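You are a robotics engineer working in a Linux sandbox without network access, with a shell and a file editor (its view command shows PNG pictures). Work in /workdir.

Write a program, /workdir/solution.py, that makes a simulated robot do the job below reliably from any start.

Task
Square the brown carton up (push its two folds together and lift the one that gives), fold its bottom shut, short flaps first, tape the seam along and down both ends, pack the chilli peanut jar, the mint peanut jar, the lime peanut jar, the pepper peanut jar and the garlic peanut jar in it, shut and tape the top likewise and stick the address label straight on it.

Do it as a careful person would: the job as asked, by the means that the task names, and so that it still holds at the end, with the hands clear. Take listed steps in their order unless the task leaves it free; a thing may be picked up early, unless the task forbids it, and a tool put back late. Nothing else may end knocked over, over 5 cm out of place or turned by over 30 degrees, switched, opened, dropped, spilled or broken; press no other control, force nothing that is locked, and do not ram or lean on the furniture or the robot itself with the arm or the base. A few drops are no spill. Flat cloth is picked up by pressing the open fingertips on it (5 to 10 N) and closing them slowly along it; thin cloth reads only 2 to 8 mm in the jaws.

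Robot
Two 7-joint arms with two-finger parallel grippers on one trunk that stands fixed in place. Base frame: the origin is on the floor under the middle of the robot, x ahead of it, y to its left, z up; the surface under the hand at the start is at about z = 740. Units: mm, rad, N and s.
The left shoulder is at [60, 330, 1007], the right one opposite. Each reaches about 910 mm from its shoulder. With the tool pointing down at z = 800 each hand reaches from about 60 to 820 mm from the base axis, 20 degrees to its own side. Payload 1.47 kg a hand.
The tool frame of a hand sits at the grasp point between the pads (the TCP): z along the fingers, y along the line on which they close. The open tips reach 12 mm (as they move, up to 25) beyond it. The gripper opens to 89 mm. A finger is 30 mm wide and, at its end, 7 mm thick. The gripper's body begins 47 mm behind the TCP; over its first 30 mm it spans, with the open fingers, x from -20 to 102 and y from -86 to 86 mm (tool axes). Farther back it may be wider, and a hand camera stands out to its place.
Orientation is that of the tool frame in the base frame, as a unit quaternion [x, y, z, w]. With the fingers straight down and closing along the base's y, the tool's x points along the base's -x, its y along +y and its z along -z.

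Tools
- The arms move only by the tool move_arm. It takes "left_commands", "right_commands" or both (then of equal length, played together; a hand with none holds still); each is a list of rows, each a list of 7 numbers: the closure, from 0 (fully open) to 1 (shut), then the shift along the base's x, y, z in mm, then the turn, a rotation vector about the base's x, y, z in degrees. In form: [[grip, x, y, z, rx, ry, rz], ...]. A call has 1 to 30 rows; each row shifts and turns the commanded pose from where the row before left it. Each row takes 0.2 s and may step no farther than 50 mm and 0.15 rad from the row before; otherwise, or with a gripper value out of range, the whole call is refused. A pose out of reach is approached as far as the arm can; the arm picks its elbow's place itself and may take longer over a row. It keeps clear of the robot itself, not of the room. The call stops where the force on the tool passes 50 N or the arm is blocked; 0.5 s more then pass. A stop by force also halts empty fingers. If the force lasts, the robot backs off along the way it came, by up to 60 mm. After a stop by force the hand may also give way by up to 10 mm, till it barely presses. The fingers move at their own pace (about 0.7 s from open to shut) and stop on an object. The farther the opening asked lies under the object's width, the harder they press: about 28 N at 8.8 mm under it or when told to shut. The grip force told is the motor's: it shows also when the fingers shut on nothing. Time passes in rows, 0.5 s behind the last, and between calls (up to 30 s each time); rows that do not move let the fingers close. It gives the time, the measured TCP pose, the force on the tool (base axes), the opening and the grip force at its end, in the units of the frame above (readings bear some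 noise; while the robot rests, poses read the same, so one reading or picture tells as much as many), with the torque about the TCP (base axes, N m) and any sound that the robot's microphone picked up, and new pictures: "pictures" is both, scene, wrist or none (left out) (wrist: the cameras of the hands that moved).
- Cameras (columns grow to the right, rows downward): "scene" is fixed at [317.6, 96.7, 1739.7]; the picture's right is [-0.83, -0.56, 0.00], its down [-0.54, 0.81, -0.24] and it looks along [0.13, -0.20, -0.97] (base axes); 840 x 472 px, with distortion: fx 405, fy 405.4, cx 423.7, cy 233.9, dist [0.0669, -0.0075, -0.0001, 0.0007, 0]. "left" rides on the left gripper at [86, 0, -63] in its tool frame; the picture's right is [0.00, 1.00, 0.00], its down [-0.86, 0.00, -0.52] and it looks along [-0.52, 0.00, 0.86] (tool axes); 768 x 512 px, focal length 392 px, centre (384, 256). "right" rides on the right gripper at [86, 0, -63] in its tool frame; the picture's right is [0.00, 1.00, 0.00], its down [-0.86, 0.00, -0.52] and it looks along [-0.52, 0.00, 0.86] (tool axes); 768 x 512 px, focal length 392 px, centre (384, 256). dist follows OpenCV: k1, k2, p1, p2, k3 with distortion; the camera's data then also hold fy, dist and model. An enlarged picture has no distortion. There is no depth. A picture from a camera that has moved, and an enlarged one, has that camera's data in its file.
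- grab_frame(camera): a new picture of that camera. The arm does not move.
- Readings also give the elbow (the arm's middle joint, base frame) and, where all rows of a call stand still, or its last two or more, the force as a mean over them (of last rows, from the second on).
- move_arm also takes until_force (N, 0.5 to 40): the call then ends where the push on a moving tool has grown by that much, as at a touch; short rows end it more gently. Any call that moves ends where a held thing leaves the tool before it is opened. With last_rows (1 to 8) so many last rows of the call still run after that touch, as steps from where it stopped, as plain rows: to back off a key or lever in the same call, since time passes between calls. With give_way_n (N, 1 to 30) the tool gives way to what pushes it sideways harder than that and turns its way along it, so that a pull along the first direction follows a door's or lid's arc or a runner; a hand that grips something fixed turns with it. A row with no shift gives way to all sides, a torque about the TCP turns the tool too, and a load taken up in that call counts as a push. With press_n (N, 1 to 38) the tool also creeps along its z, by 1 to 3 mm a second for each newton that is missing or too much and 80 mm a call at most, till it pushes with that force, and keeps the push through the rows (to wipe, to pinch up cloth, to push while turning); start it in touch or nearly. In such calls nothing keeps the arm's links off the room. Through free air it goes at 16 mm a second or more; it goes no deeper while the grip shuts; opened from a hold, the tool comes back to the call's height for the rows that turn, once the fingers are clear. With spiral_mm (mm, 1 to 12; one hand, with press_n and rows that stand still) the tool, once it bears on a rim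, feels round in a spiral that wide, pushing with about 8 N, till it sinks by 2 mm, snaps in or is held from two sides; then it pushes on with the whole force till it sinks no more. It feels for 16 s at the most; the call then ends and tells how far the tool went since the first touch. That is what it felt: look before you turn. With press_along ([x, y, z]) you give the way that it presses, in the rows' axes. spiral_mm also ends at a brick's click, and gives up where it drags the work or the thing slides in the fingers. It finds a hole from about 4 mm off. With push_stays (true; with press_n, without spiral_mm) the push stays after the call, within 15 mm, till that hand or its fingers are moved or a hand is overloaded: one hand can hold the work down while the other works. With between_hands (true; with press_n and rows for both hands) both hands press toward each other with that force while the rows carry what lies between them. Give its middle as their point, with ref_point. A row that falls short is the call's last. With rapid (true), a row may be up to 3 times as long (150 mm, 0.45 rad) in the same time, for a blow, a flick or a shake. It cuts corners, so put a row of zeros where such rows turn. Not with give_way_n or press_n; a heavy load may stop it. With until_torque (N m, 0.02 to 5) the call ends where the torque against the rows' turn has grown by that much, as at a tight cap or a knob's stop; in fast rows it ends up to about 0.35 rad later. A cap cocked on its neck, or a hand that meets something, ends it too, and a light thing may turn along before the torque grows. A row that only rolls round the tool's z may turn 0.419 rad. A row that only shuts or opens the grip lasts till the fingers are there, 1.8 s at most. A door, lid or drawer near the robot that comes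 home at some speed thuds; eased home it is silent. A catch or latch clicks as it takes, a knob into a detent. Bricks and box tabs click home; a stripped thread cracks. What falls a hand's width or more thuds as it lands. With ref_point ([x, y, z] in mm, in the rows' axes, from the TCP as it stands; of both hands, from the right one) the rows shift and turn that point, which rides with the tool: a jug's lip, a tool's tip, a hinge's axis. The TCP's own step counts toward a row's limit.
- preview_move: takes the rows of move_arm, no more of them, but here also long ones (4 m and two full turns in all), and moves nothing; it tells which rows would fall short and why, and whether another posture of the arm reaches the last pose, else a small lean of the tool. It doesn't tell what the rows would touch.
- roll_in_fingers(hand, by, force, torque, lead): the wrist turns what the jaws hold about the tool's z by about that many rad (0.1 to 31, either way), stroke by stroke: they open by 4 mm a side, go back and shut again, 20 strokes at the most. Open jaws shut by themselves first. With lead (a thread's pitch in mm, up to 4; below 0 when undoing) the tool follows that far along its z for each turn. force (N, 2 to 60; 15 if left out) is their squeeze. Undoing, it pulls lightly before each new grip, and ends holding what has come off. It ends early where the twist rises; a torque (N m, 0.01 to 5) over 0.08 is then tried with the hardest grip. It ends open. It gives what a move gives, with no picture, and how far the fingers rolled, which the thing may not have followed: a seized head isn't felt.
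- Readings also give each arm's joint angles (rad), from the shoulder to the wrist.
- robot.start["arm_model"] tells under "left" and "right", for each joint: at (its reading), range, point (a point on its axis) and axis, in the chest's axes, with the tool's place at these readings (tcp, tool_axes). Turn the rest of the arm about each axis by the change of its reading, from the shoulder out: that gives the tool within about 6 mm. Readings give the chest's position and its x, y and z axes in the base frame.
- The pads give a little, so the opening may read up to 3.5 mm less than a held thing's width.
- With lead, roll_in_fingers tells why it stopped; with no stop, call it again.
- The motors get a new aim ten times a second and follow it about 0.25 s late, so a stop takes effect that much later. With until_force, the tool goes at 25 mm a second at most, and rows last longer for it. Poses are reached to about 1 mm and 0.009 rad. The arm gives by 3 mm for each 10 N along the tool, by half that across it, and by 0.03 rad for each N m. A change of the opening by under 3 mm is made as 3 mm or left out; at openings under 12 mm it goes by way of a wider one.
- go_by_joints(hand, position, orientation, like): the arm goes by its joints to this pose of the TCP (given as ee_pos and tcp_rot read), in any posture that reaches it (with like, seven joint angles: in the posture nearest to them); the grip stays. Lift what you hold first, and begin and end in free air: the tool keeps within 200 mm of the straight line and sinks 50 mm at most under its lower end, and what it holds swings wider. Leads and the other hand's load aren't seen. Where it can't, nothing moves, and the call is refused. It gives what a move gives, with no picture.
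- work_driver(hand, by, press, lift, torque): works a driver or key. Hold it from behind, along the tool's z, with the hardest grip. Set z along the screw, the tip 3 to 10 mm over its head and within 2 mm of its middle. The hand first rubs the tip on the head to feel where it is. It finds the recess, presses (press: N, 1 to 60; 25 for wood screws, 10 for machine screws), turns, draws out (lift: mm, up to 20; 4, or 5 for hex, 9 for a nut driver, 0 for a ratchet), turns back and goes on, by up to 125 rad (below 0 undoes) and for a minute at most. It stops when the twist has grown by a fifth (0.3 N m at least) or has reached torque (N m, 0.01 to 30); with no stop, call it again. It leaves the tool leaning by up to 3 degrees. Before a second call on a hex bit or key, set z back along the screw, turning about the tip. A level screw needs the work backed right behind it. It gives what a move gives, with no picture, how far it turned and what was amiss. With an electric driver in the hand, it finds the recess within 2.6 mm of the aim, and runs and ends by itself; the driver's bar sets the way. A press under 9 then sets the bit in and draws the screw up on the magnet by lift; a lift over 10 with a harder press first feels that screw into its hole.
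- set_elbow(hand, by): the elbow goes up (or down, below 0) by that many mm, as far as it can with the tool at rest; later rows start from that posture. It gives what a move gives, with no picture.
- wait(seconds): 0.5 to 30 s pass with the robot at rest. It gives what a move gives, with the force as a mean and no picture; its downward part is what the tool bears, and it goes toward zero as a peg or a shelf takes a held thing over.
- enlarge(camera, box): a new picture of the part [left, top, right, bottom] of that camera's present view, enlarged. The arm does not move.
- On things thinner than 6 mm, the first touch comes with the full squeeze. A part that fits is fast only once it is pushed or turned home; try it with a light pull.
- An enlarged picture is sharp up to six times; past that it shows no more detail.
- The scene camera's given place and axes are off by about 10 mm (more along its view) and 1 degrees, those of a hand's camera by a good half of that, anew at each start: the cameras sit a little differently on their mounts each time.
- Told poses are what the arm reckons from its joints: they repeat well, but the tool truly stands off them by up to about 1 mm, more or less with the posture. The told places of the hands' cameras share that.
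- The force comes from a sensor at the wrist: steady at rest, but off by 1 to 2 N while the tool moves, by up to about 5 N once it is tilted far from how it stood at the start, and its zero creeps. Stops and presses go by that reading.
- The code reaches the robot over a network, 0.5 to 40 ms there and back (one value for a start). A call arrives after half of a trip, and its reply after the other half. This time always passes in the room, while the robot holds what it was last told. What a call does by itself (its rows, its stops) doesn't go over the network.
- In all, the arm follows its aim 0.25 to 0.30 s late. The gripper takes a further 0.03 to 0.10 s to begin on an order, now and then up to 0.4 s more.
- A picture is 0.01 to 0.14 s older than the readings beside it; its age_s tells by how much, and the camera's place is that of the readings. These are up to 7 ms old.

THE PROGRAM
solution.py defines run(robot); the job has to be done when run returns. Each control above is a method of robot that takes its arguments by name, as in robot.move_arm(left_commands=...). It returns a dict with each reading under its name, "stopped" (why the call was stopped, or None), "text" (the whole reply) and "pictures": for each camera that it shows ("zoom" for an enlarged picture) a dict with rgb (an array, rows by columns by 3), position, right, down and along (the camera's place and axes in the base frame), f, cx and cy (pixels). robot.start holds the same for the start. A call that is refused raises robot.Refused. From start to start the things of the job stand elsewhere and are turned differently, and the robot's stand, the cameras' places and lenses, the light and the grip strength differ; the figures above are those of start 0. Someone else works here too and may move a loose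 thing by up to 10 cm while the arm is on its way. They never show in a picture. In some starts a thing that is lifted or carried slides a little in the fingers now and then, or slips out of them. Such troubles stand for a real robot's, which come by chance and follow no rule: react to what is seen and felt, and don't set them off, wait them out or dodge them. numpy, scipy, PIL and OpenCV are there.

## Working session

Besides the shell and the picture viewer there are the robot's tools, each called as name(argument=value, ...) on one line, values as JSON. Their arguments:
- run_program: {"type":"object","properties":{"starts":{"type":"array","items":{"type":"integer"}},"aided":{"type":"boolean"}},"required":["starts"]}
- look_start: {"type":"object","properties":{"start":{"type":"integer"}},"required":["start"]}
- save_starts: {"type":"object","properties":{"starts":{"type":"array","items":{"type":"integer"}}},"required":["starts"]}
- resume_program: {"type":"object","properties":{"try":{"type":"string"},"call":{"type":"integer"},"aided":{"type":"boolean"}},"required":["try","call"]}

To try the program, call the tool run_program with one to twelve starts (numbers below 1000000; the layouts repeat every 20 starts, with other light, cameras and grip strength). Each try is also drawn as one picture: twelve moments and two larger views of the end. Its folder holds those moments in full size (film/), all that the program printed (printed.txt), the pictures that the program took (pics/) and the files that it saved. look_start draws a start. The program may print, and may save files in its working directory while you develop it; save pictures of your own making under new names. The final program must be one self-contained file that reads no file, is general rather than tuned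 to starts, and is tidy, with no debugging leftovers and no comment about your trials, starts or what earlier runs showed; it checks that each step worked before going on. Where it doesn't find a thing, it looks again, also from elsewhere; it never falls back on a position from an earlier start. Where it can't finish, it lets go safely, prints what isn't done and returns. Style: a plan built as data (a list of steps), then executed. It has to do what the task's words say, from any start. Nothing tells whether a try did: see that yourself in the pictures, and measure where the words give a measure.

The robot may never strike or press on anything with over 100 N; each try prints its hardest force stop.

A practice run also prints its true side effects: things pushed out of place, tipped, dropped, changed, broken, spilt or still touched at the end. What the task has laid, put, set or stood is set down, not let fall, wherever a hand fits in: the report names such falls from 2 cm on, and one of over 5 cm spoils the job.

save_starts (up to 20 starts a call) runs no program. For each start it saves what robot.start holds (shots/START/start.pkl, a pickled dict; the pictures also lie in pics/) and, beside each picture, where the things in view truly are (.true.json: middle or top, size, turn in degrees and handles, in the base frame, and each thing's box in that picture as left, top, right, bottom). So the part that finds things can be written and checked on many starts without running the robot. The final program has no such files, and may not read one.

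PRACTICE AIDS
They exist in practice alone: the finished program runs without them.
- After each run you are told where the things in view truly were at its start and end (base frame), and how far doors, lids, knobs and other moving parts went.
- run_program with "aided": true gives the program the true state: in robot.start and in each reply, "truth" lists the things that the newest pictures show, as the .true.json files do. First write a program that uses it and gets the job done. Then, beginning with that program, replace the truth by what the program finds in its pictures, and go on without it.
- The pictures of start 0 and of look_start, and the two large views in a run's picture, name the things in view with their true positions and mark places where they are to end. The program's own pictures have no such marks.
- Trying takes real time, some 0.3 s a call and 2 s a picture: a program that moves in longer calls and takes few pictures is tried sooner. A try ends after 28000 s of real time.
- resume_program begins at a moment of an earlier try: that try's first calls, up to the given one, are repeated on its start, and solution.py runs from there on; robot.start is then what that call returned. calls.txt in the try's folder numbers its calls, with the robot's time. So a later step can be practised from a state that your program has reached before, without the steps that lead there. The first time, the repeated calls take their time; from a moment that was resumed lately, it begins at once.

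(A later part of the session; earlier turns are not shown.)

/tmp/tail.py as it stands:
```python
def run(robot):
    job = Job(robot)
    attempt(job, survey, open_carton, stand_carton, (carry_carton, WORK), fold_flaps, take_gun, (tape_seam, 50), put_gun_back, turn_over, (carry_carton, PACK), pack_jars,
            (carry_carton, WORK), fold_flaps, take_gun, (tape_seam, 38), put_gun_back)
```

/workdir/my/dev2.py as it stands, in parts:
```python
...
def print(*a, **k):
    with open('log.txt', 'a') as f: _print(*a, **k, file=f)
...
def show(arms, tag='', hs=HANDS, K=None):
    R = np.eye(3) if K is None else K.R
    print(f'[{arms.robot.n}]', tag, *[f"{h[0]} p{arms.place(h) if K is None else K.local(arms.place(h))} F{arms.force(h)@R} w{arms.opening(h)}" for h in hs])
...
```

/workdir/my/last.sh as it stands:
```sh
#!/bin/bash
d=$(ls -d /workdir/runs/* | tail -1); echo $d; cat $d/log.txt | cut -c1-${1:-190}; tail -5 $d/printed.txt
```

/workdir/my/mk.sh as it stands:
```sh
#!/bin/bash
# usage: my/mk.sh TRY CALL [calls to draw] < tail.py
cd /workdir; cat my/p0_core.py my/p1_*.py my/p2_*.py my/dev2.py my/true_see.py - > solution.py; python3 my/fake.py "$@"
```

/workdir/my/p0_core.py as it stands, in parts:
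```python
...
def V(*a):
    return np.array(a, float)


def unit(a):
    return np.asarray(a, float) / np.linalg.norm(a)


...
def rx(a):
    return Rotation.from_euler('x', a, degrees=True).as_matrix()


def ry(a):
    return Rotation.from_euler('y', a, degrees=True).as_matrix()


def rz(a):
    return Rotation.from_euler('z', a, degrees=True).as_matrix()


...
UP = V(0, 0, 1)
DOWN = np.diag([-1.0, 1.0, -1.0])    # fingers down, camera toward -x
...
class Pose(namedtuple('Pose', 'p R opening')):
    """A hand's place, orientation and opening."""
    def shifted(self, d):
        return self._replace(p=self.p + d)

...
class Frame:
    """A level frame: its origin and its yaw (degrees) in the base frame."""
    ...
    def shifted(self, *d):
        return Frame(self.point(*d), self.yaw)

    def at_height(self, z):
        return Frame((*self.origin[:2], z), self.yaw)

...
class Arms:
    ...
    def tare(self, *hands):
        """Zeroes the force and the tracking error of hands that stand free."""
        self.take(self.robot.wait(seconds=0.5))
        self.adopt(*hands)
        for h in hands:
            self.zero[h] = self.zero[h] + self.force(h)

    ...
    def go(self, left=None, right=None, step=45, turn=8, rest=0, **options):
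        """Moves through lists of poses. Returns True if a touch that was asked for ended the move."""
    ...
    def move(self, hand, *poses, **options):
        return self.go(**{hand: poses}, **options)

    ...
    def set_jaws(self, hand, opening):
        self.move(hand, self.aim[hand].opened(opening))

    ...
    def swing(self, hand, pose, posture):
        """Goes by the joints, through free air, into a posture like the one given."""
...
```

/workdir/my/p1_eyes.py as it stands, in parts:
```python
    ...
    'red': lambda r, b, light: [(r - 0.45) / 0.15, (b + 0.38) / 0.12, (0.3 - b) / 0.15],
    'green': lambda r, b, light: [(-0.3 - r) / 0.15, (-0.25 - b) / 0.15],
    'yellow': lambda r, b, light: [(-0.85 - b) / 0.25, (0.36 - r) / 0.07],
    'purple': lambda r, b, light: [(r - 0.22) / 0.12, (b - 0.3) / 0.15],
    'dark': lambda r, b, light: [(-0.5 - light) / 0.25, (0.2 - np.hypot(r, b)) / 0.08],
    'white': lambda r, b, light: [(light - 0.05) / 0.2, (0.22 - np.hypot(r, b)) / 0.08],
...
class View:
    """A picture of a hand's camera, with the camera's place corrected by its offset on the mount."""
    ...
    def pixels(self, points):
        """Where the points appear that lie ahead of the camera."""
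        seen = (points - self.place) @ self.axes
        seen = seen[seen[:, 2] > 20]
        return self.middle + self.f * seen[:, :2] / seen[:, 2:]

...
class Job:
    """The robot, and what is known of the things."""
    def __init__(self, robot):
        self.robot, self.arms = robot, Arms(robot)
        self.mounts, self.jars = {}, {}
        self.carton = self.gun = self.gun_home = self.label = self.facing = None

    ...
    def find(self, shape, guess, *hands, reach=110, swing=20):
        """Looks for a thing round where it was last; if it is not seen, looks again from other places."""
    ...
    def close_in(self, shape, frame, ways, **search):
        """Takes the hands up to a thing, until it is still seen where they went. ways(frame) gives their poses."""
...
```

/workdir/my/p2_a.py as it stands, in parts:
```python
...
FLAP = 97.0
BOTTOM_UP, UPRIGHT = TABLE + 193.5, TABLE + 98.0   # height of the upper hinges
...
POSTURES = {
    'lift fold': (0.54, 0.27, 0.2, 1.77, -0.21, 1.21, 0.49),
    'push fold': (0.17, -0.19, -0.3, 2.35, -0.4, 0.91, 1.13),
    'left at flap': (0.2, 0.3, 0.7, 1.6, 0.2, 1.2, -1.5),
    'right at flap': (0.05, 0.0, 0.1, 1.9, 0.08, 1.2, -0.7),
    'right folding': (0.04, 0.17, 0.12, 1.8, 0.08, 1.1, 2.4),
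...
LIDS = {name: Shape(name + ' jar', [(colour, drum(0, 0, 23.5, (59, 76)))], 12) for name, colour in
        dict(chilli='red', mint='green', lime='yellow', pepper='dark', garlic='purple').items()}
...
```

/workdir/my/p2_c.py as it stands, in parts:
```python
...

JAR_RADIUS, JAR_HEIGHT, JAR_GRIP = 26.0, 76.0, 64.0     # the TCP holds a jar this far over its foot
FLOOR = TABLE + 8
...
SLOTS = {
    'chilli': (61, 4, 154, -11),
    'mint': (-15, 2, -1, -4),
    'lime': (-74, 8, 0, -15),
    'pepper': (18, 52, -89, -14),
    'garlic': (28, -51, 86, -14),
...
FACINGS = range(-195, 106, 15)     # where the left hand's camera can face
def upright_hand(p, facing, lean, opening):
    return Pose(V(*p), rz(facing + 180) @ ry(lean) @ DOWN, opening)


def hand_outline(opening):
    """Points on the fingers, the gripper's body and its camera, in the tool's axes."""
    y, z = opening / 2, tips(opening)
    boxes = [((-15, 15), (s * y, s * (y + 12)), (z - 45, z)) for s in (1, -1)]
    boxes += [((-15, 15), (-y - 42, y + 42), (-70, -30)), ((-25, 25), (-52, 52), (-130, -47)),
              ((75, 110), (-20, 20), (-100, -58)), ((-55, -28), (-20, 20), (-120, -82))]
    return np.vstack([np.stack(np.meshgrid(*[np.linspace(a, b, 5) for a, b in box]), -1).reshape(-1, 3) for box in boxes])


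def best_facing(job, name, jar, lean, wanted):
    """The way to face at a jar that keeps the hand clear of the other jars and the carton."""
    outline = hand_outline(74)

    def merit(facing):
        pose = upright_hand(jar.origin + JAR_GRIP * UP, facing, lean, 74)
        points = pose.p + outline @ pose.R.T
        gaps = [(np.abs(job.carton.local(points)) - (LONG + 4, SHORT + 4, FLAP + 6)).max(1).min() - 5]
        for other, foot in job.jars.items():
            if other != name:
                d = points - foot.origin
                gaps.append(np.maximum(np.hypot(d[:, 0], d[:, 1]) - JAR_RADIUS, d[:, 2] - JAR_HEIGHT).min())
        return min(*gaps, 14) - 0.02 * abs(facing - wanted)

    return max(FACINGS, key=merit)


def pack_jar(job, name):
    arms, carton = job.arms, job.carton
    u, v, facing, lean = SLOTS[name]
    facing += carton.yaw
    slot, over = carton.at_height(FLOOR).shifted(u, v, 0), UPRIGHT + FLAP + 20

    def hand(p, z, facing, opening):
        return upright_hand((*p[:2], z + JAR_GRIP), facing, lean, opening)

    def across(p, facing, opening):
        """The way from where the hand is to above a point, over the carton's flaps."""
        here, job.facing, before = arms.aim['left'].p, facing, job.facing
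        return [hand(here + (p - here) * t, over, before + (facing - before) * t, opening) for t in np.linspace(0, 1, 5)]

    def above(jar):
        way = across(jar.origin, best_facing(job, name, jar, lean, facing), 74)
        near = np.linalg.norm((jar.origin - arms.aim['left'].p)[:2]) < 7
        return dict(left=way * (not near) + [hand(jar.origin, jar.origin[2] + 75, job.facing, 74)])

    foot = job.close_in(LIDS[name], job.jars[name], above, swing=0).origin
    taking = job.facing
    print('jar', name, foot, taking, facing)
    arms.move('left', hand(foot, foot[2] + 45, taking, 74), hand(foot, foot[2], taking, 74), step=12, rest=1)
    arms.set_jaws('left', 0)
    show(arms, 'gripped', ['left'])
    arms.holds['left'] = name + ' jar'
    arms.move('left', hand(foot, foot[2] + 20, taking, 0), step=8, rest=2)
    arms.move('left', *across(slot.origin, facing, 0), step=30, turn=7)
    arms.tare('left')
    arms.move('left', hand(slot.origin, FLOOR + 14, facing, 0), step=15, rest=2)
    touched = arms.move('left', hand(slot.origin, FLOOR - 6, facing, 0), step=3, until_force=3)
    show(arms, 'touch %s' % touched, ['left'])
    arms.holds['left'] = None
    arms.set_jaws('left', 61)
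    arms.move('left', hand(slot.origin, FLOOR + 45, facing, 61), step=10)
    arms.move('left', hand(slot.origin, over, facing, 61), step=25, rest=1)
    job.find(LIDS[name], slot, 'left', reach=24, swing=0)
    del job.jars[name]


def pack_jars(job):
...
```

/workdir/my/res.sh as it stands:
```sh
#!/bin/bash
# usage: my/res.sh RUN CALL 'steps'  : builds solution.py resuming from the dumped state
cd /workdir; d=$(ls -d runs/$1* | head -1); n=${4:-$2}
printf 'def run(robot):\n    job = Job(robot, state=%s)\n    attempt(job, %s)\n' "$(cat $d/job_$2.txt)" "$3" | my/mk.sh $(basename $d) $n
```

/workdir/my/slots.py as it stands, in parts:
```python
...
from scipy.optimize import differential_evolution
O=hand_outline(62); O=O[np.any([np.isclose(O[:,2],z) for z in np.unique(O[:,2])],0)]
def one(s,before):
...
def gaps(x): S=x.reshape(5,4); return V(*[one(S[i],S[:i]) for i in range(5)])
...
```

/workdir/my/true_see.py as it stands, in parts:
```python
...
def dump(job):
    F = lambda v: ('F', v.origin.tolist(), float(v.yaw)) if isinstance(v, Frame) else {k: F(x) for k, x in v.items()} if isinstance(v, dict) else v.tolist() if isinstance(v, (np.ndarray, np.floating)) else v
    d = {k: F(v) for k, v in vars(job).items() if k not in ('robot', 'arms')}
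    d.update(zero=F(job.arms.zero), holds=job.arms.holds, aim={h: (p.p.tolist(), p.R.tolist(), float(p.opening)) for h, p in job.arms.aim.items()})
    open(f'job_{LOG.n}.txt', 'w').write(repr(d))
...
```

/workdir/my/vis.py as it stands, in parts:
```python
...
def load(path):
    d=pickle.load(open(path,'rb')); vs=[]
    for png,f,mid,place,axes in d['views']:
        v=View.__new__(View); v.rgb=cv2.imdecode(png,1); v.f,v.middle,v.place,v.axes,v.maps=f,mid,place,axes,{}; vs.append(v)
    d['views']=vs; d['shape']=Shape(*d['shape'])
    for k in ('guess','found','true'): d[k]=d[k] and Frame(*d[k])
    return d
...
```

```bash
cd /workdir; python3 - <<'E'
s=open('my/p1_eyes.py').read()
s=s.replace("[(-0.3 - r) / 0.15, (-0.25 - b) / 0.15]","[(-0.42 - r - b) / 0.15, (-0.1 - r) / 0.1, (-0.1 - b) / 0.1]")
s=s.replace("[(-0.5 - light) / 0.25, (0.2","[(-0.3 - light) / 0.3, (0.2")
open('my/p1_eyes.py','w').write(s)
s=open('my/p2_c.py').read()
a=s.index("    'chilli': (61"); b=s.index("}\nFACINGS")
s=s[:a]+"""    'chilli': (68, 0, 165, -16),
    'mint': (0, 0, 0, 0),
    'lime': (-68, 0, 0, -15),
    'pepper': (31, 57, -90, -17),
    'garlic': (31, -57, 90, -17),
"""+s[b:]
s=s.replace("FLOOR + 14, facing","FLOOR + 20, facing")
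open('my/p2_c.py','w').write(s)
E
cd my; python3 -c "
from slots import *
print(gaps(V(*SLOTS.values())))"; cd ..;  my/res.sh 060 57 'pack_jars, (carry_carton, WORK), fold_flaps, take_gun, (tape_seam, 38), put_gun_back' 184; tail -1 runs/060_start16/calls.txt; sed -n '183,187p' runs/060_start16/calls.txt
```

```text
[12.9  5.3 15.4  9.2  9.2]
call 6: left jars -33.0 link 8 row 6
call 7: left jars -38.0 link 8 row 0
call 8: left jars -32.0 link 8 row 0
call 17: left stretched 0.67 row 1 [ 455. -204. 1019.]
call 20: left jars -31.0 link 8 row 6
call 21: left jars -37.0 link 8 row 0
call 22: left jars -30.0 link 8 row 0
call 32: left stretched 0.59 row 1 [ 434. -140. 1019.]
call 35: left jars -33.0 link 8 row 6
call 36: left jars -38.0 link 8 row 0
call 37: left jars -32.0 link 8 row 0
call 49: left jars -33.0 link 8 row 6
call 76 swing left: pair 18
dry ok 163 calls 291 s {'left': array([-0.4,  0.3,  0.7,  1.8,  0.5,  1.4, -2.1]), 'right': array([-0.1, -0.4, -0.5,  2.5,  0.2,  0.6,  2.4])}
228 423.7 s grab_frame
183 350.0 s move_arm
184 351.4 s move_arm
185 351.4 s grab_frame
186 351.4 s grab_frame
187 353.0 s move_arm
```

```bash
cd /workdir; python3 - <<'E'
s=open('my/p2_c.py').read()
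s=s.replace("'mint': (0, 0, 0, 0)","'mint': (0, 0, 0, 10)")
a=s.index("def pack_jar(job")
s=s[:a]+'''def pack_jar(job, name):
    """Takes a jar by its neck and stands it at its place in the carton."""
    arms, carton = job.arms, job.carton
    u, v, facing, lean = SLOTS[name]
    facing += carton.yaw
    slot, over = carton.at_height(FLOOR).shifted(u, v, 0).origin, UPRIGHT + FLAP + 20

    def hand(p, z, opening):
        return upright_hand((*p[:2], z + JAR_GRIP), *job.stance, opening)

    def across(p, facing, opening):
        """The way from where the hand is to above a point, over the carton's flaps."""
        here, before, job.stance = arms.aim['left'].p, job.stance, V(facing, lean)
        return [upright_hand((*(here + (p - here) * t)[:2], over + JAR_GRIP), *(before + (job.stance - before) * t), opening)
                for t in np.linspace(0, 1, 5)]

    def above(jar):
        return dict(left=across(jar.origin, best_facing(job, name, jar, lean, facing), 74) + [hand(jar.origin, jar.origin[2] + 75, 74)])

    foot = job.close_in(LIDS[name], job.jars[name], above, swing=0).origin
    print('jar', name, foot, job.stance, facing)
    arms.move('left', hand(foot, foot[2] + 45, 74), hand(foot, foot[2], 74), step=12, rest=1)
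    arms.set_jaws('left', 0)
    show(arms, 'gripped', ['left'])
    arms.holds['left'] = name + ' jar'
    arms.move('left', hand(foot, foot[2] + 20, 0), step=8, rest=2)
    show(arms, 'lifted', ['left'])
    arms.move('left', *across(slot, facing, 0), step=30, turn=7)
    show(arms, 'across', ['left'])
    arms.move('left', hand(slot, FLOOR + 20, 0), step=15, rest=1)
    arms.tare('left')
    touched = arms.move('left', hand(slot, FLOOR - 6, 0), step=3, until_force=3)
    show(arms, 'touch %s' % touched, ['left'])
    arms.holds['left'] = None
    arms.set_jaws('left', 61)
    arms.move('left', hand(slot, FLOOR + 45, 61), step=10)
    arms.move('left', hand(slot, over, 61), step=25, rest=1)
    job.find(LIDS[name], Frame(slot, 0), 'left', reach=24, swing=0)
    del job.jars[name]


def pack_jars(job):
    arms = job.arms
    arms.move('right', arms.aim['right'].shifted(V(0, -120, 30)))
    job.stance = V(15, 0)
    arms.swing('left', upright_hand((440, 80, 1040), *job.stance, 0), POSTURES['over jars'])
    for name in SLOTS:
        pack_jar(job, name)
'''
open('my/p2_c.py','w').write(s)
s=open('my/p1_eyes.py').read()
s=s.replace("self.label = self.facing = None","self.label = self.stance = None")
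open('my/p1_eyes.py','w').write(s)
E
my/res.sh 060 57 'pack_jars, (carry_carton, WORK), fold_flaps, take_gun, (tape_seam, 38), put_gun_back' 184 | grep -v "left jars"
```

```text
call 75 swing left: pair 18
dry ok 162 calls 288 s {'left': array([-0.4,  0.3,  0.7,  1.8,  0.5,  1.4, -2.1]), 'right': array([-0.1, -0.4, -0.5,  2.5,  0.2,  0.6,  2.4])}
```

resume_program(try="060_start16", call=184, aided=true)

```text
start 16: the program ran to its end; ended at 423 s after 38 calls; force stops 0; side effects: lime peanuts was dropped, not set down; lime peanut jar was let fall 18 cm into its place; picture: runs/061_start16/film.png
truly, at the start (base frame, mm): brown carton middle [475.0, -125.0, 742.0], turned -90.0 degrees; chilli peanut jar middle [373.0, 166.0, 788.0], turned -99.0 degrees; brown carton inside top [430.0, -125.0, 838.0], turned -90.0 degrees; mint peanut jar middle [419.0, 74.0, 788.0], turned -90.0 degrees; lime peanut jar middle [465.0, 166.0, 788.0], turned -81.0 degrees; pepper peanut jar middle [511.0, 74.0, 788.0], turned -99.0 degrees; garlic peanut jar middle [557.0, 166.0, 788.0], turned -90.0 degrees; address label middle [669.0, 85.0, 815.0], turned -90.0 degrees; brown carton left bottom flap middle [380.0, -105.0, 749.0], turned to 0.0 degrees (shut 90.0, open 0.0); brown carton front bottom flap middle [376.0, -125.0, 742.0], turned to 0.0 degrees (shut 90.0, open 0.0); brown carton left wall middle [475.0, -105.0, 749.0], turned to 2.0 degrees (shut 90.0, open 0.0); jar board middle [465.0, 120.0, 745.0], turned -90.0 degrees; brown carton left top flap middle [570.0, -105.0, 749.0], turned to 0.0 degrees (shut 90.0, open 0.0); brown carton front top flap middle [574.0, -125.0, 742.0], turned to 0.0 degrees (shut 90.0, open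 0.0); brown carton back bottom flap middle [376.0, -315.0, 752.0], turned to 0.0 degrees (shut 90.0, open 0.0); brown carton back wall middle [475.0, -315.0, 752.0], turned to 178.0 degrees (shut 90.0, open 0.0)
truly, at the end (base frame, mm): brown carton middle [344.0, -174.0, 792.0], turned 109.0 degrees; chilli peanut jar middle [456.0, -206.0, 785.0], turned -50.0 degrees; mint peanut jar middle [435.0, -139.0, 785.0], turned -146.0 degrees; lime peanut jar middle [400.0, 114.0, 776.0], turned -49.0 degrees; pepper peanut jar middle [511.0, 74.0, 788.0], turned -99.0 degrees; garlic peanut jar middle [557.0, 166.0, 788.0], turned -90.0 degrees; address label middle [669.0, 85.0, 815.0], turned -90.0 degrees; brown carton left top flap middle [472.0, -250.0, 887.0], turned to 0.3 degrees (shut 90.0, open 0.0); brown carton right top flap middle [397.0, -29.0, 887.0], turned to 0.0 degrees (shut 90.0, open 0.0); brown carton left wall middle [472.0, -250.0, 792.0], turned to 88.0 degrees (shut 90.0, open 0.0); jar board middle [465.0, 120.0, 745.0], turned -90.0 degrees; brown carton front top flap middle [345.0, -173.0, 891.0], turned to 1.2 degrees (shut 90.0, open 0.0); brown carton back top flap middle [525.0, -106.0, 891.0], turned to 1.1 degrees (shut 90.0, open 0.0); brown carton right wall middle [397.0, -29.0, 792.0], turned to 88.0 degrees (shut 90.0, open 0.0); red tape gun middle [507.0, -532.0, 769.0], turned 0.0 degrees; brown carton left bottom flap middle [455.0, -205.0, 746.0], turned to 89.8 degrees (shut 90.0, open 0.0)
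truly, parts that move: brown carton left bottom flap turns from 90 (shut) to 0 (open) degrees: 0 at the start, 0 to 90 on the way, 89.8 at the end; brown carton front bottom flap turns from 90 (shut) to 0 (open) degrees: 0 at the start, 0 to 90.2 on the way, 90.1 at the end; brown carton left wall turns from 90 (shut) to 0 (open) degrees: 2 at the start, 2 to 88 on the way, 88 at the end; brown carton left top flap turns from 90 (shut) to 0 (open) degrees: 0 at the start, 0 to 0.3 on the way, 0.3 at the end; brown carton front top flap turns from 90 (shut) to 0 (open) degrees: 0 at the start, 0 to 1.2 on the way, 1.2 at the end; brown carton back bottom flap turns from 90 (shut) to 0 (open) degrees: 0 at the start, 0 to 90.2 on the way, 90.1 at the end; brown carton back wall turns from 90 (shut) to 0 (open) degrees: 178 at the start, 92 to 178 on the way, 92 at the end; brown carton right bottom flap turns from 90 (shut) to 0 (open) degrees: 90 at the start, 89.8 to 90 on the way, 89.8 at the end
```

```bash
cd /workdir; my/last.sh 190; python3 - <<'E'
import json
for l in open('/workdir/runs/061_start16/states.jsonl'):
    d=json.loads(l)
    if 'left_grip_width' in d and d['left_grip_width']<60: print(d['n'],round(d['time'],1),d['left_ee_pos'],d['left_grip_width'],d['left_finger_force'],d['left_contact_force'],d['left_wrist_torque'],[ (t['name'][:5],t['centre'],t.get('tilt')) for t in d.get('truth') or [] if 'peanut jar' in t['name'] and t['centre'][2]>790])
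E
```

```text
/workdir/runs/061_start16
   swing left [0.42, -0.08, 0.15, 1.92, 0.01, 1.31, 0.83] [0.53, -0.08, 0.05, 1.92, 0.0, 1.3, 0.84]
[5] see chilli jar [373.9 167.  750. ] 0.0 fit 0.92 moved 3 err [0.9 1.  0. ] 0.0 0.2s
jar chilli [373.9 167.  750. ] [ 45. -16.] 93.44976242189729
[7] gripped l p[373.6 166.9 814.2] F[-0.1 -0.1  0.5] w51.1
[8] lifted l p[373.5 167.2 834.8] F[ 0.  -0.1 -0.9] w51.1
[9] across l p[ 455.9 -204.1 1019.8] F[ 0.3 -0.1 -0.3] w51.1
   [12 move_arm] stopped in row 9 (left hand): touch
[12] touch True l p[ 455.4 -204.3  811.6] F[-0.3  0.5  1.4] w51.1
[16] see chilli jar [ 455.2 -206.   748. ] 0.0 fit 0.91 moved 2 err [-0.8  0.   1. ] 0.0 0.1s
[19] see mint jar [420.1  72.9 750. ] 0.0 fit 0.97 moved 1 err [ 1.1 -1.1  0. ] 0.0 0.1s
jar mint [420.1  72.9 750. ] [-15.  10.] -71.55023757810271
[21] gripped l p[419.3  73.  814.3] F[ 0.2 -0.2  0. ] w51.4
[22] lifted l p[419.7  72.6 834.2] F[ 0.3 -0.3 -1.2] w51.4
[23] across l p[ 434.5 -139.4 1019.6] F[ 0.4  0.3 -0.9] w51.4
   [26 move_arm] stopped in row 9 (left hand): touch
[26] touch True l p[ 434.  -140.5  811.1] F[ 0.2 -0.   1. ] w51.4
[30] see mint jar [ 435.  -140.2  748. ] 0.0 fit 0.86 moved 1 err [-0.  -1.2  1. ] 0.0 0.1s
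[33] see lime jar [465.8 163.3 750. ] 0.0 fit 0.90 moved 2 err [ 0.8 -2.7  0. ] 0.0 0.2s
jar lime [465.8 163.3 750. ] [-45. -15.] -71.55023757810271
[35] gripped l p[465.3 162.8 813.6] F[ 0.  -0.1  0.3] w51.4
[36] lifted l p[465.6 163.3 833.9] F[ 0.3  0.  -1.3] w51.4
   [37 move_arm] heard: thud | stopped in row 9 (left hand): the held thing left the tool
FAILED the lime jar has slipped
[37]  l p[ 460.2  137.5 1018.2] F[ 0.1 -0.4 -0.2] w0.0 r p[ 474.3 -369.7 1038.2] F[-0.1 -0.1 -0. ] w55.9
   q [0.34, 0.1, 0.17, 1.75, -0.1, 1.54, -0.31] [-0.12, -0.32, -0.0, 2.19, 0.07, 1.14, -0.51]
   [38] carton [344, -174, 792] yaw 109 tilt 90  Lb=90 Bt=1 Ft=1 Lt=0 Rt=0 Lw=88 Rw=88
1 351.8 [395.0, -29.9, 1007.6] 55.9 0.1 [0.7, 0.0, -0.1] [0.01, 0.09, -0.03] []
2 355.7 [440.2, 80.1, 1039.5] 55.9 0.0 [0.3, -0.2, 0.0] [0.03, 0.04, -0.01] []
7 364.3 [373.6, 166.9, 814.2] 51.1 27.7 [0.3, 0.1, 0.5] [0.02, 0.01, -0.01] []
8 365.8 [373.5, 167.2, 834.8] 51.1 27.8 [0.4, 0.0, -0.9] [0.0, 0.06, -0.03] [('chill', [373.0, 166.0, 809.0], 0)]
9 371.0 [455.9, -204.1, 1019.8] 51.1 28.2 [0.7, 0.1, -0.2] [0.01, 0.08, -0.02] [('chill', [457.0, -205.0, 994.0], 0)]
10 374.3 [455.1, -204.2, 832.5] 51.1 27.7 [0.7, -0.5, -0.8] [0.07, 0.1, -0.03] [('chill', [457.0, -206.0, 806.0], 0)]
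11 375.3 [455.1, -204.2, 832.6] 51.1 28.0 [0.9, -0.4, -0.8] [0.07, 0.12, -0.03] [('chill', [457.0, -206.0, 806.0], 0)]
12 377.7 [455.4, -204.3, 811.6] 51.1 27.8 [0.5, 0.0, 0.7] [0.04, -0.01, 0.0] []
21 392.8 [419.3, 73.0, 814.3] 51.4 27.9 [0.4, -0.2, 0.5] [0.03, 0.03, 0.0] []
22 394.3 [419.7, 72.6, 834.2] 51.4 27.8 [0.4, -0.3, -0.8] [0.03, 0.06, 0.01] [('mint ', [419.0, 73.0, 808.0], 0)]
23 398.8 [434.5, -139.4, 1019.6] 51.4 27.5 [0.5, 0.4, -0.4] [-0.01, 0.08, -0.01] [('mint ', [435.0, -138.0, 993.0], 0)]
24 402.1 [434.2, -138.9, 831.9] 51.4 27.7 [0.2, -0.2, -0.8] [0.03, 0.03, 0.0] [('mint ', [435.0, -137.0, 806.0], 0)]
25 403.1 [434.3, -139.0, 832.4] 51.4 27.8 [0.2, -0.1, -0.8] [0.02, 0.02, 0.0] [('mint ', [435.0, -137.0, 806.0], 0)]
26 405.5 [434.0, -140.5, 811.1] 51.4 27.6 [0.5, -0.2, 0.2] [0.0, 0.02, -0.01] []
35 419.6 [465.3, 162.8, 813.6] 51.4 28.0 [0.1, 0.3, 0.5] [-0.07, 0.01, 0.01] []
36 421.1 [465.6, 163.3, 833.9] 51.4 28.2 [0.4, 0.3, -0.9] [-0.05, 0.06, 0.01] [('lime ', [464.0, 166.0, 808.0], 0)]
37 423.4 [460.2, 137.5, 1018.2] 0.0 17.4 [0.2, -0.1, 0.3] [-0.01, 0.03, 0.01] []
```

```bash
cd /workdir; python3 - <<'E'
import json
for l in open('/workdir/runs/060_start16/states.jsonl'):
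    d=json.loads(l)
    if 'left_grip_width' in d and 81<d['n']<92: print(d['n'],round(d['time'],1),d['left_ee_pos'],d['left_grip_width'],d['left_finger_force'],[ (t['name'][:5],t['centre'],t.get('tilt')) for t in d.get('truth') or [] if 'mint peanut jar' in t['name']])
E
cat > /tmp/s6.py <<'E'
exec(open('/workdir/my/vis.py').read())
d=load('/workdir/runs/060_start16/see_014_carton.pkl'); v=d['views'][0]; im=v.rgb[:,:,::-1].copy(); K=4
im=cv2.resize(im,None,fx=K,fy=K,interpolation=cv2.INTER_CUBIC)
for x,y in ((511,74),(557,166)):
    side=unit(np.cross(V(x,y,800)-v.place,UP))
    for z in range(0,80,10):
        for r in (26,-26):
            p=(v.pixels(V((x,y,750+z))+side*r)[0]+.5)*K; cv2.circle(im,tuple(p.astype(int)),3,(0,255,255),-1)
cv2.imwrite('/workdir/my/a.png',im[140*K:350*K,540*K:768*K])
E
python3 /tmp/s6.py
```

```text
82 398.9 [417.9, 72.5, 813.8] 51.4 27.7 [('mint ', [419.0, 74.0, 788.0], 0)]
83 400.5 [417.8, 72.5, 834.4] 51.4 27.4 [('mint ', [419.0, 74.0, 809.0], 0)]
84 407.5 [431.9, -116.4, 1018.7] 48.8 27.2 [('mint ', [433.0, -116.0, 989.0], 1)]
85 408.3 [432.6, -124.2, 1019.1] 48.8 27.2 [('mint ', [434.0, -124.0, 990.0], 1)]
86 409.3 [432.3, -124.2, 1018.9] 48.8 27.2 [('mint ', [434.0, -124.0, 990.0], 1)]
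87 412.8 [431.5, -126.1, 826.0] 48.8 27.3 [('mint ', [432.0, -126.0, 797.0], 1)]
88 414.6 [431.1, -125.6, 814.5] 48.8 27.6 [('mint ', [432.0, -125.0, 785.0], 1)]
89 415.6 [431.1, -125.5, 814.4] 61.0 0.1 [('mint ', [435.0, -133.0, 784.0], 7)]
90 417.1 [430.6, -125.5, 856.8] 61.0 0.2 [('mint ', [435.0, -133.0, 784.0], 7)]
91 419.2 [430.9, -125.5, 1018.7] 61.0 0.0 [('mint ', [435.0, -133.0, 784.0], 7)]
```

View /workdir/my/a.png

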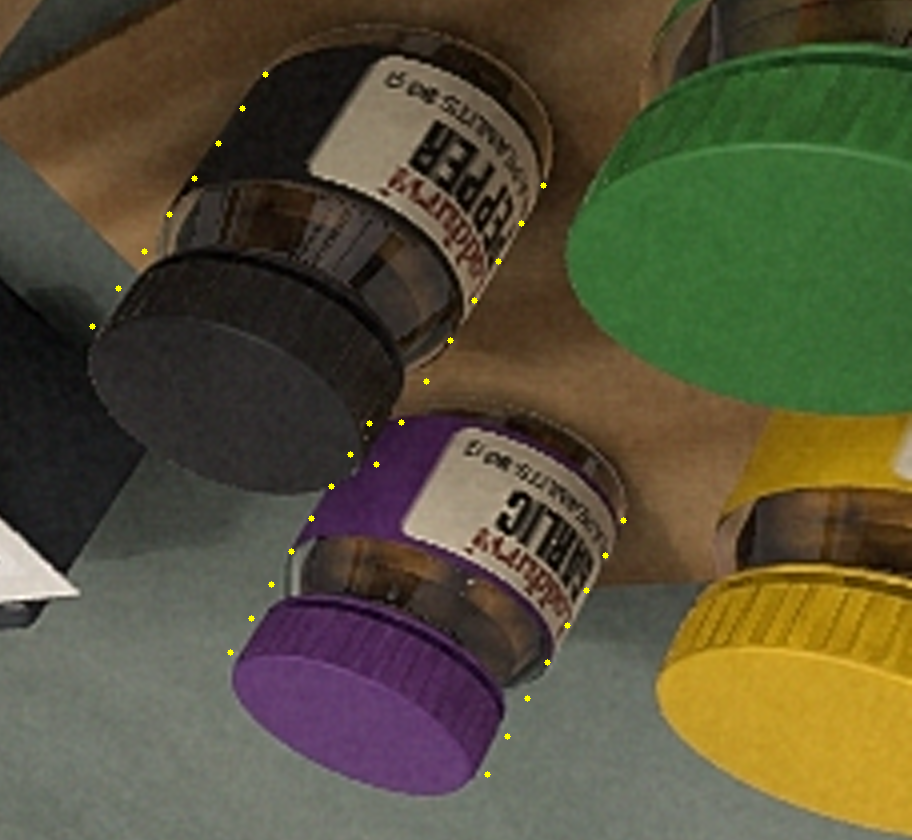

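```bash
cd /workdir; sed -i 's/(-y - 42, y + 42), (-70, -30))/(-y - 42, y + 42), (-70, -35))/' my/p2_c.py; sed -i 's/^O=hand_outline(62)/JAR_GRIP=float(sys.argv[2]) if len(sys.argv)>2 else JAR_GRIP\nO=hand_outline(60)/' my/slots.py; (python3 my/slots.py 1 46 > /tmp/o1 & python3 my/slots.py 2 52 > /tmp/o2; wait); cat /tmp/o1 /tmp/o2
```

```text
now [12.9 16.  -2.4  6.4 -6.7]
-7.7 [10.8 20.3 10.5  6.7  6.6] [[74, 4, 168, -18], [2, 4, 24, 14], [-61, 4, 5, -9], [30, 61, -90, -18], [30, -49, 90, -11]]
-7.7 [ 8.4 19.9  8.8  6.7  6.7] [[77, 3, 170, -18], [2, 4, 22, 14], [-64, 5, -29, -14], [30, 60, -91, -18], [30, -49, 90, -10]]
-7.6 [ 8.1 17.6  7.9  6.7  6.7] [[77, 4, 170, -18], [1, 4, -38, 3], [-62, 9, 11, -10], [30, 61, -90, -18], [30, -48, 91, -10]]
now [12.9 16.   3.6  6.4 -0.7]
-8.3 [12.2 19.7 11.8  7.3  7.2] [[71, 2, 164, -18], [0, 3, 25, 12], [-64, 5, 0, -11], [30, 60, -90, -18], [33, -51, 90, -12]]
-8.3 [13.8 17.7 12.2  7.2  7.1] [[70, 2, 166, -18], [1, 2, -5, 12], [-63, -7, 4, -11], [31, 60, -90, -18], [33, -51, 90, -12]]
-8.3 [13.3 17.4 10.6  7.2  7.2] [[70, 2, 165, -18], [1, 2, 6, 13], [-62, -7, 25, -11], [32, 60, -89, -18], [32, -51, 90, -12]]
```

```bash
cd /workdir; python3 - <<'E'
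s=open('my/p2_c.py').read()
a=s.index("    'chilli': (68"); b=s.index("}\nFACINGS")
s=s[:a]+"""    'chilli': (73, 3, 167, -18),
    'mint': (0, 3, 15, 12),
    'lime': (-62, 4, 0, -10),
    'pepper': (31, 60, -90, -18),
    'garlic': (31, -49, 90, -10),
"""+s[b:]
s=s.replace("26.0, 76.0, 64.0 ","26.0, 76.0, 48.0 ").replace(", 61)",", 60)").replace("74)","70)").replace("foot[2] + 45, 70","foot[2] + 60, 70").replace("FLOOR + 45, 60","FLOOR + 60, 60").replace("jar.origin[2] + 75","jar.origin[2] + 90")
s=s.replace("    return max(FACINGS, key=merit)","    print('   facing', name, wanted, max(FACINGS, key=merit), round(max(map(merit, FACINGS)), 1))\n    return max(FACINGS, key=merit)")
open('my/p2_c.py','w').write(s)
E
cd my; python3 -c "
from slots import *
print(gaps(V(*SLOTS.values())))"; cd ..; for s in 0 1 2 3 4 5 6 7 8 9 10 11 12 13 14 15 16 17 18 19; do python3 - $s <<'E'
import json,sys
T={}
for c in ('scene','left','right'): T.update({t['name']:t for t in json.load(open(f'/workdir/shots/{sys.argv[1]}/pics/000_{c}.true.json'))['things']})
print(sys.argv[1],[T[n+' peanut jar']['centre'][:2] if n+' peanut jar' in T else None for n in ('chilli','mint','lime','pepper','garlic')],T['address label']['centre'],T['address label']['yaw'])
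E
done | sed 's/\.0//g'; my/res.sh 060 57 'pack_jars, (carry_carton, WORK), fold_flaps, take_gun, (tape_seam, 38), put_gun_back' 184 | grep -v "left jars"; grep facing /tmp/dry/log.txt
```

```text
[11.5 17.8 10.   6.3  5.5]
0 [[385, 168], [426, 73], [477, 163], [518, 69], [568, 158]] [688, 84, 815] -83
1 [[387, 189], [418, 91], [478, 175], [509, 77], [569, 161]] [690, 71, 815] -91
2 [[382, 171], [418, 74], [473, 161], [509, 65], [565, 151]] [697, 82, 815] -84
3 [[373, 166], [419, 74], [465, 166], [511, 74], [557, 166]] [683, 87, 815] -87
4 [[373, 177], [409, 81], [464, 168], [501, 72], [556, 159]] [681, 124, 815] -91
5 [[363, 168], [411, 77], [455, 171], [503, 80], [547, 173]] [696, 90, 815] -98
6 [[353, 171], [395, 77], [445, 168], [487, 74], [537, 164]] [691, 98, 815] -87
7 [[369, 176], [404, 79], [461, 165], [495, 69], [552, 154]] [683, 86, 815] -84
8 [[347, 170], [389, 76], [439, 166], [481, 72], [531, 162]] [673, 81, 815] -96
9 [[374, 161], [423, 71], [466, 164], [515, 74], [558, 167]] [682, 132, 815] -108
10 [[372, 175], [411, 80], [464, 168], [503, 73], [556, 161]] [694, 107, 815] -114
11 [[364, 183], [399, 86], [456, 171], [490, 75], [547, 160]] [702, 68, 815] -88
12 [[362, 178], [404, 84], [454, 174], [496, 80], [546, 170]] [699, 108, 815] -58
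13 [[377, 159], [428, 70], [469, 164], [520, 75], [561, 169]] [669, 78, 815] -81
14 [[343, 166], [389, 74], [435, 166], [481, 74], [527, 166]] [695, 72, 815] -90
15 [[373, 166], [419, 74], [465, 166], [511, 74], [557, 166]] [669, 85, 815] -90
16 [[373, 166], [419, 74], [465, 166], [511, 74], [557, 166]] [669, 85, 815] -90
17 [[373, 166], [419, 74], [465, 166], [511, 74], [557, 166]] [669, 85, 815] -90
18 [[373, 166], [419, 74], [465, 166], [511, 74], [557, 166]] [669, 85, 815] -90
19 [[373, 166], [419, 74], [465, 166], [511, 74], [557, 166]] [669, 85, 815] -90
call 3: left wall -55.0 link 3 row 29
call 4: left wall -50.0 link 3 row 0
dry ok 163 calls 301 s {'left': array([-0.4,  0.3,  0.7,  1.8,  0.5,  1.4, -2.1]), 'right': array([-0.1, -0.4, -0.5,  2.5,  0.2,  0.6,  2.4])}
   facing chilli 95.44976242189729 -180 8.5
   facing mint -56.55023757810271 -15 7.0
   facing lime -71.55023757810271 -30 12.2
   facing pepper -161.55023757810272 105 8.7
   facing garlic 18.44976242189729 15 13.9
```

```bash
cd /workdir; my/mk.sh 15 0 <<'E'
def run(robot):
    job = Job(robot); arms = job.arms
    R = rz(90) @ DOWN
    arms.go(left=[Pose(V(450, 130, 1020), rz(-90) @ ry(-45) @ DOWN, 89)], right=[Pose(V(450, -130, 960), rz(-90) @ DOWN, 66)], rest=2, pictures='wrist')
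    pickle.dump(arms.reply, open('side.pkl', 'wb'))
    arms.go(right=[Pose(V(450, -130, 960), DOWN, 66)], left=[arms.aim['left']], rest=2, pictures='wrist')
    pickle.dump(arms.reply, open('side2.pkl', 'wb'))
E
```

```text
call 1: left wall -145.0 link 3 row 7; left limit 0.01 j7 row 14; left UNREACHABLE -145.4 row 14 [ 450.  130. 1020.] q[ 2.1 -1.7 -1.   2.4 -1.3  1.4 -3. ]
call 2: left UNREACHABLE -145.4 row 13 [ 450.  130. 1020.] q[ 2.1 -1.7 -1.   2.4 -1.3  1.4 -3. ]; left limit 0.01 j7 row 13; left wall -116.0 link 2 row 0
dry ok 2 calls 7 s {'left': array([ 2.1, -1.7, -1. ,  2.4, -1.3,  1.4, -3. ]), 'right': array([ 1. , -0.1, -0.5,  2.2, -0.1,  1.1, -2.6])}
```

```bash
cd /workdir; my/mk.sh 15 0 <<'E'
def run(robot):
    job = Job(robot); arms = job.arms
    arms.go(right=[Pose(V(720, -30, 930), DOWN, 66)])
    arms.go(left=[Pose(V(560, -10, 965), rx(-0) @ ry(-50) @ DOWN, 89)], rest=2, pictures='wrist')
    pickle.dump(arms.reply, open('side.pkl', 'wb'))
E
```

```text
call 1: right stretched 0.41 row 9 [720. -30. 930.]; right UNREACHABLE -26.4 row 9 [720. -30. 930.] q[ 0.5  1.1 -0.2  0.4  0.1  1.6 -2.8]
dry ok 2 calls 5 s {'left': array([ 0.3,  0.2,  0.4,  2.1, -1.4,  0.6, -1.4]), 'right': array([ 0.5,  1.1, -0.2,  0.4,  0.1,  1.6, -2.8])}
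```

```bash
cd /workdir; my/mk.sh 15 0 <<'E'
def run(robot):
    job = Job(robot); arms = job.arms
    arms.go(right=[Pose(V(660, -100, 930), DOWN, 66)])
    arms.go(left=[Pose(V(510, -90, 965), rx(-0) @ ry(-50) @ DOWN, 89)], rest=2, pictures='wrist')
    pickle.dump(arms.reply, open('side.pkl', 'wb'))
E
```

```text
call 1: right limit 0.06 j7 row 8
call 2: pair 30.0 links (4, 3) row 7
dry ok 2 calls 5 s {'left': array([ 0.4,  0.3,  0.5,  2. , -1.3,  0.8, -1.3]), 'right': array([ 0.8,  0.7, -0.6,  1.2,  0.4,  1.3, -3. ])}
```

run_program(starts=[15], aided=true)

```text
start 15: the program ran to its end; ended at 6 s after 2 calls; force stops 0; side effects: none; picture: runs/062_start15/film.png
truly, at the start (base frame, mm): brown carton middle [475.0, -125.0, 742.0], turned -90.0 degrees; chilli peanut jar middle [373.0, 166.0, 788.0], turned -99.0 degrees; brown carton inside top [430.0, -125.0, 838.0], turned -90.0 degrees; mint peanut jar middle [419.0, 74.0, 788.0], turned -90.0 degrees; lime peanut jar middle [465.0, 166.0, 788.0], turned -81.0 degrees; pepper peanut jar middle [511.0, 74.0, 788.0], turned -99.0 degrees; garlic peanut jar middle [557.0, 166.0, 788.0], turned -90.0 degrees; address label middle [669.0, 85.0, 815.0], turned -90.0 degrees; brown carton left bottom flap middle [380.0, -105.0, 749.0], turned to 0.0 degrees (shut 90.0, open 0.0); brown carton front bottom flap middle [376.0, -125.0, 742.0], turned to 0.0 degrees (shut 90.0, open 0.0); brown carton left wall middle [475.0, -105.0, 749.0], turned to 2.0 degrees (shut 90.0, open 0.0); jar board middle [465.0, 120.0, 745.0], turned -90.0 degrees; brown carton back bottom flap middle [376.0, -315.0, 752.0], turned to 0.0 degrees (shut 90.0, open 0.0); brown carton back wall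 middle [475.0, -315.0, 752.0], turned to 178.0 degrees (shut 90.0, open 0.0); brown carton left top flap middle [570.0, -105.0, 749.0], turned to 0.0 degrees (shut 90.0, open 0.0); brown carton front top flap middle [574.0, -125.0, 742.0], turned to 0.0 degrees (shut 90.0, open 0.0)
truly, at the end (base frame, mm): chilli peanut jar middle [373.0, 166.0, 788.0], turned -99.0 degrees; mint peanut jar middle [419.0, 74.0, 788.0], turned -90.0 degrees; lime peanut jar middle [465.0, 166.0, 788.0], turned -81.0 degrees; pepper peanut jar middle [511.0, 74.0, 788.0], turned -99.0 degrees; garlic peanut jar middle [557.0, 166.0, 788.0], turned -90.0 degrees; address label middle [669.0, 85.0, 815.0], turned -90.0 degrees; brown carton left top flap middle [570.0, -105.0, 749.0], turned to 0.0 degrees (shut 90.0, open 0.0); brown carton front top flap middle [574.0, -125.0, 742.0], turned to 0.0 degrees (shut 90.0, open 0.0); brown carton left wall middle [475.0, -105.0, 749.0], turned to 2.0 degrees (shut 90.0, open 0.0); leaflet middle [845.0, -220.0, 873.0], turned -90.0 degrees; label feeder middle [695.0, 85.0, 777.0], turned -90.0 degrees; brown carton back top flap middle [574.0, -315.0, 752.0], turned to 0.0 degrees (shut 90.0, open 0.0); jar board middle [465.0, 120.0, 745.0], turned -90.0 degrees; brown carton back wall middle [475.0, -315.0, 752.0], turned to 178.0 degrees (shut 90.0, open 0.0); brown carton back bottom flap middle [376.0, -315.0, 752.0], turned to 0.0 degrees (shut 90.0, open 0.0)
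truly, parts that move: brown carton left bottom flap turns from 90 (shut) to 0 (open) degrees: 0 at the start, 0 to 0 on the way, 0 at the end; brown carton front bottom flap turns from 90 (shut) to 0 (open) degrees: 0 at the start, 0 to 0 on the way, 0 at the end; brown carton left wall turns from 90 (shut) to 0 (open) degrees: 2 at the start, 2 to 2 on the way, 2 at the end; brown carton back bottom flap turns from 90 (shut) to 0 (open) degrees: 0 at the start, 0 to 0 on the way, 0 at the end; brown carton back wall turns from 90 (shut) to 0 (open) degrees: 178 at the start, 178 to 178 on the way, 178 at the end; brown carton left top flap turns from 90 (shut) to 0 (open) degrees: 0 at the start, 0 to 0 on the way, 0 at the end; brown carton front top flap turns from 90 (shut) to 0 (open) degrees: 0 at the start, 0 to 0 on the way, 0 at the end; brown carton back top flap turns from 90 (shut) to 0 (open) degrees: 0 at the start, 0 to 0 on the way, 0 at the end
```

```bash
cd /workdir; cat > /tmp/s7.py <<'E'
exec(open('/workdir/my/vis.py').read())
r=pickle.load(open('/workdir/runs/062_start15/side.pkl','rb')); v=View(r['pictures']['left'],V(0.19, 1.4, 4.2, 0.09, -0.7, -0.31))
p,R=V(*r['right_ee_pos']),Rotation.from_quat(r['right_tcp_rot']).as_matrix()
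K=2; im=cv2.resize((255*(v.rgb[:,:,::-1]/255)**.6).astype(np.uint8),None,fx=K,fy=K,interpolation=cv2.INTER_CUBIC)
for y in range(-90,91,10):
    for z in range(-80,31,10):
        q=(v.pixels(p+V((12,y,z))@R.T)[0]+.5)*K; cv2.circle(im,tuple(q.astype(int)),3 if y%50==0 and z%50==0 else 2,(0,0,255) if y==0 or z==0 else (0,255,255),-1)
cv2.imwrite('/workdir/my/a.png',im[:700,300:1250])
E
python3 /tmp/s7.py
```

```text
(no output)
```

View /workdir/my/a.png

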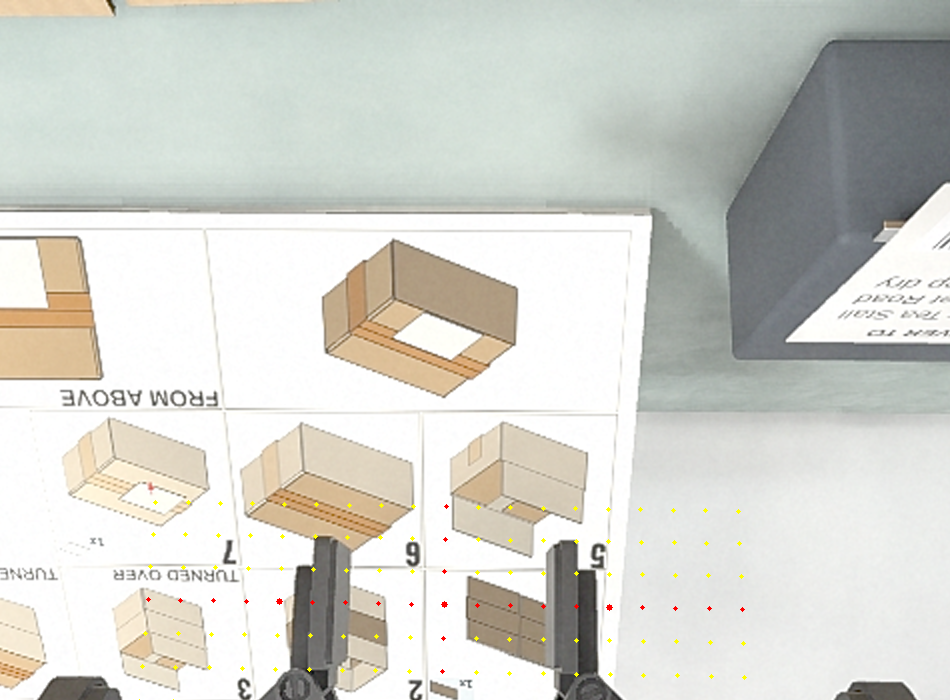

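```bash
cd /workdir; sed -i 's/im\[:700,300:1250\]/im[500:1024,380:1120]/' /tmp/s7.py; python3 /tmp/s7.py
```

```text
(no output)
```

View /workdir/my/a.png

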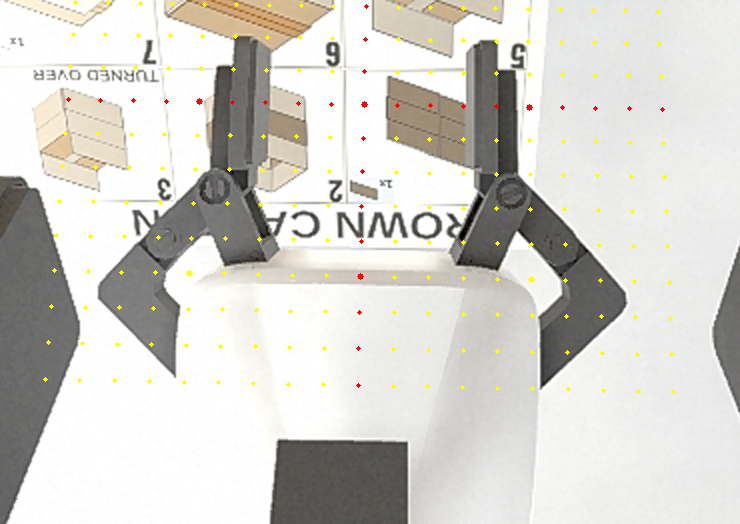

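```bash
cd /workdir; python3 - <<'E'
s=open('my/p2_c.py').read()
a=s.index("    boxes += [((-15, 15), (-y - 42"); b=s.index("    return np.vstack([np.stack(np.meshgrid")
s=s[:a]+"""    boxes += [((-12, 12), (s * y, s * (y + out)), (-70, front)) for out, front in ((18, -20), (31, -34), (45, -48)) for s in (1, -1)]
    boxes += [((-25, 25), (-52, 52), (-130, -47)), ((75, 110), (-20, 20), (-100, -58)), ((-55, -28), (-20, 20), (-120, -82))]
"""+s[b:]
open('my/p2_c.py','w').write(s)
E
(python3 my/slots.py 1 44 > /tmp/o1 & python3 my/slots.py 2 48 > /tmp/o2; wait); cat /tmp/o1 /tmp/o2
```

```text
now [11.3 17.8  6.   5.   5.9]
-7.4 [12.2 19.3  8.5  6.3  6.4] [[70, 3, 170, -17], [-2, 4, 25, 12], [-65, 1, 28, -12], [33, 57, -90, -15], [30, -48, 90, -10]]
-7.4 [11.8 18.8  8.9  6.4  6.4] [[69, 3, 170, -18], [-2, 4, 19, 11], [-64, 14, -32, -12], [31, 57, -90, -15], [31, -48, 90, -10]]
-7.4 [12.  17.3  8.9  6.4  6.4] [[72, 3, 170, -17], [0, 4, -34, 6], [-64, 5, 27, -12], [33, 57, -90, -15], [32, -48, 90, -10]]
now [11.3 17.8 10.   7.8  5.9]
-8.8 [10.2 17.7 11.   7.7  7.8] [[71, 4, 167, -17], [-1, 4, -33, 5], [-64, 4, -25, -13], [31, 60, -90, -18], [30, -49, 90, -11]]
-8.8 [ 9.8 19.1  7.9  7.7  7.7] [[72, 4, 165, -17], [0, 4, 18, 13], [-58, 17, -35, -18], [30, 60, -90, -18], [31, -49, 90, -11]]
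-8.8 [10.5 16.4  9.9  7.8  7.7] [[67, 4, 164, -14], [-1, 4, -30, 5], [-63, 6, 5, -10], [32, 60, -90, -18], [30, -49, 90, -11]]
```

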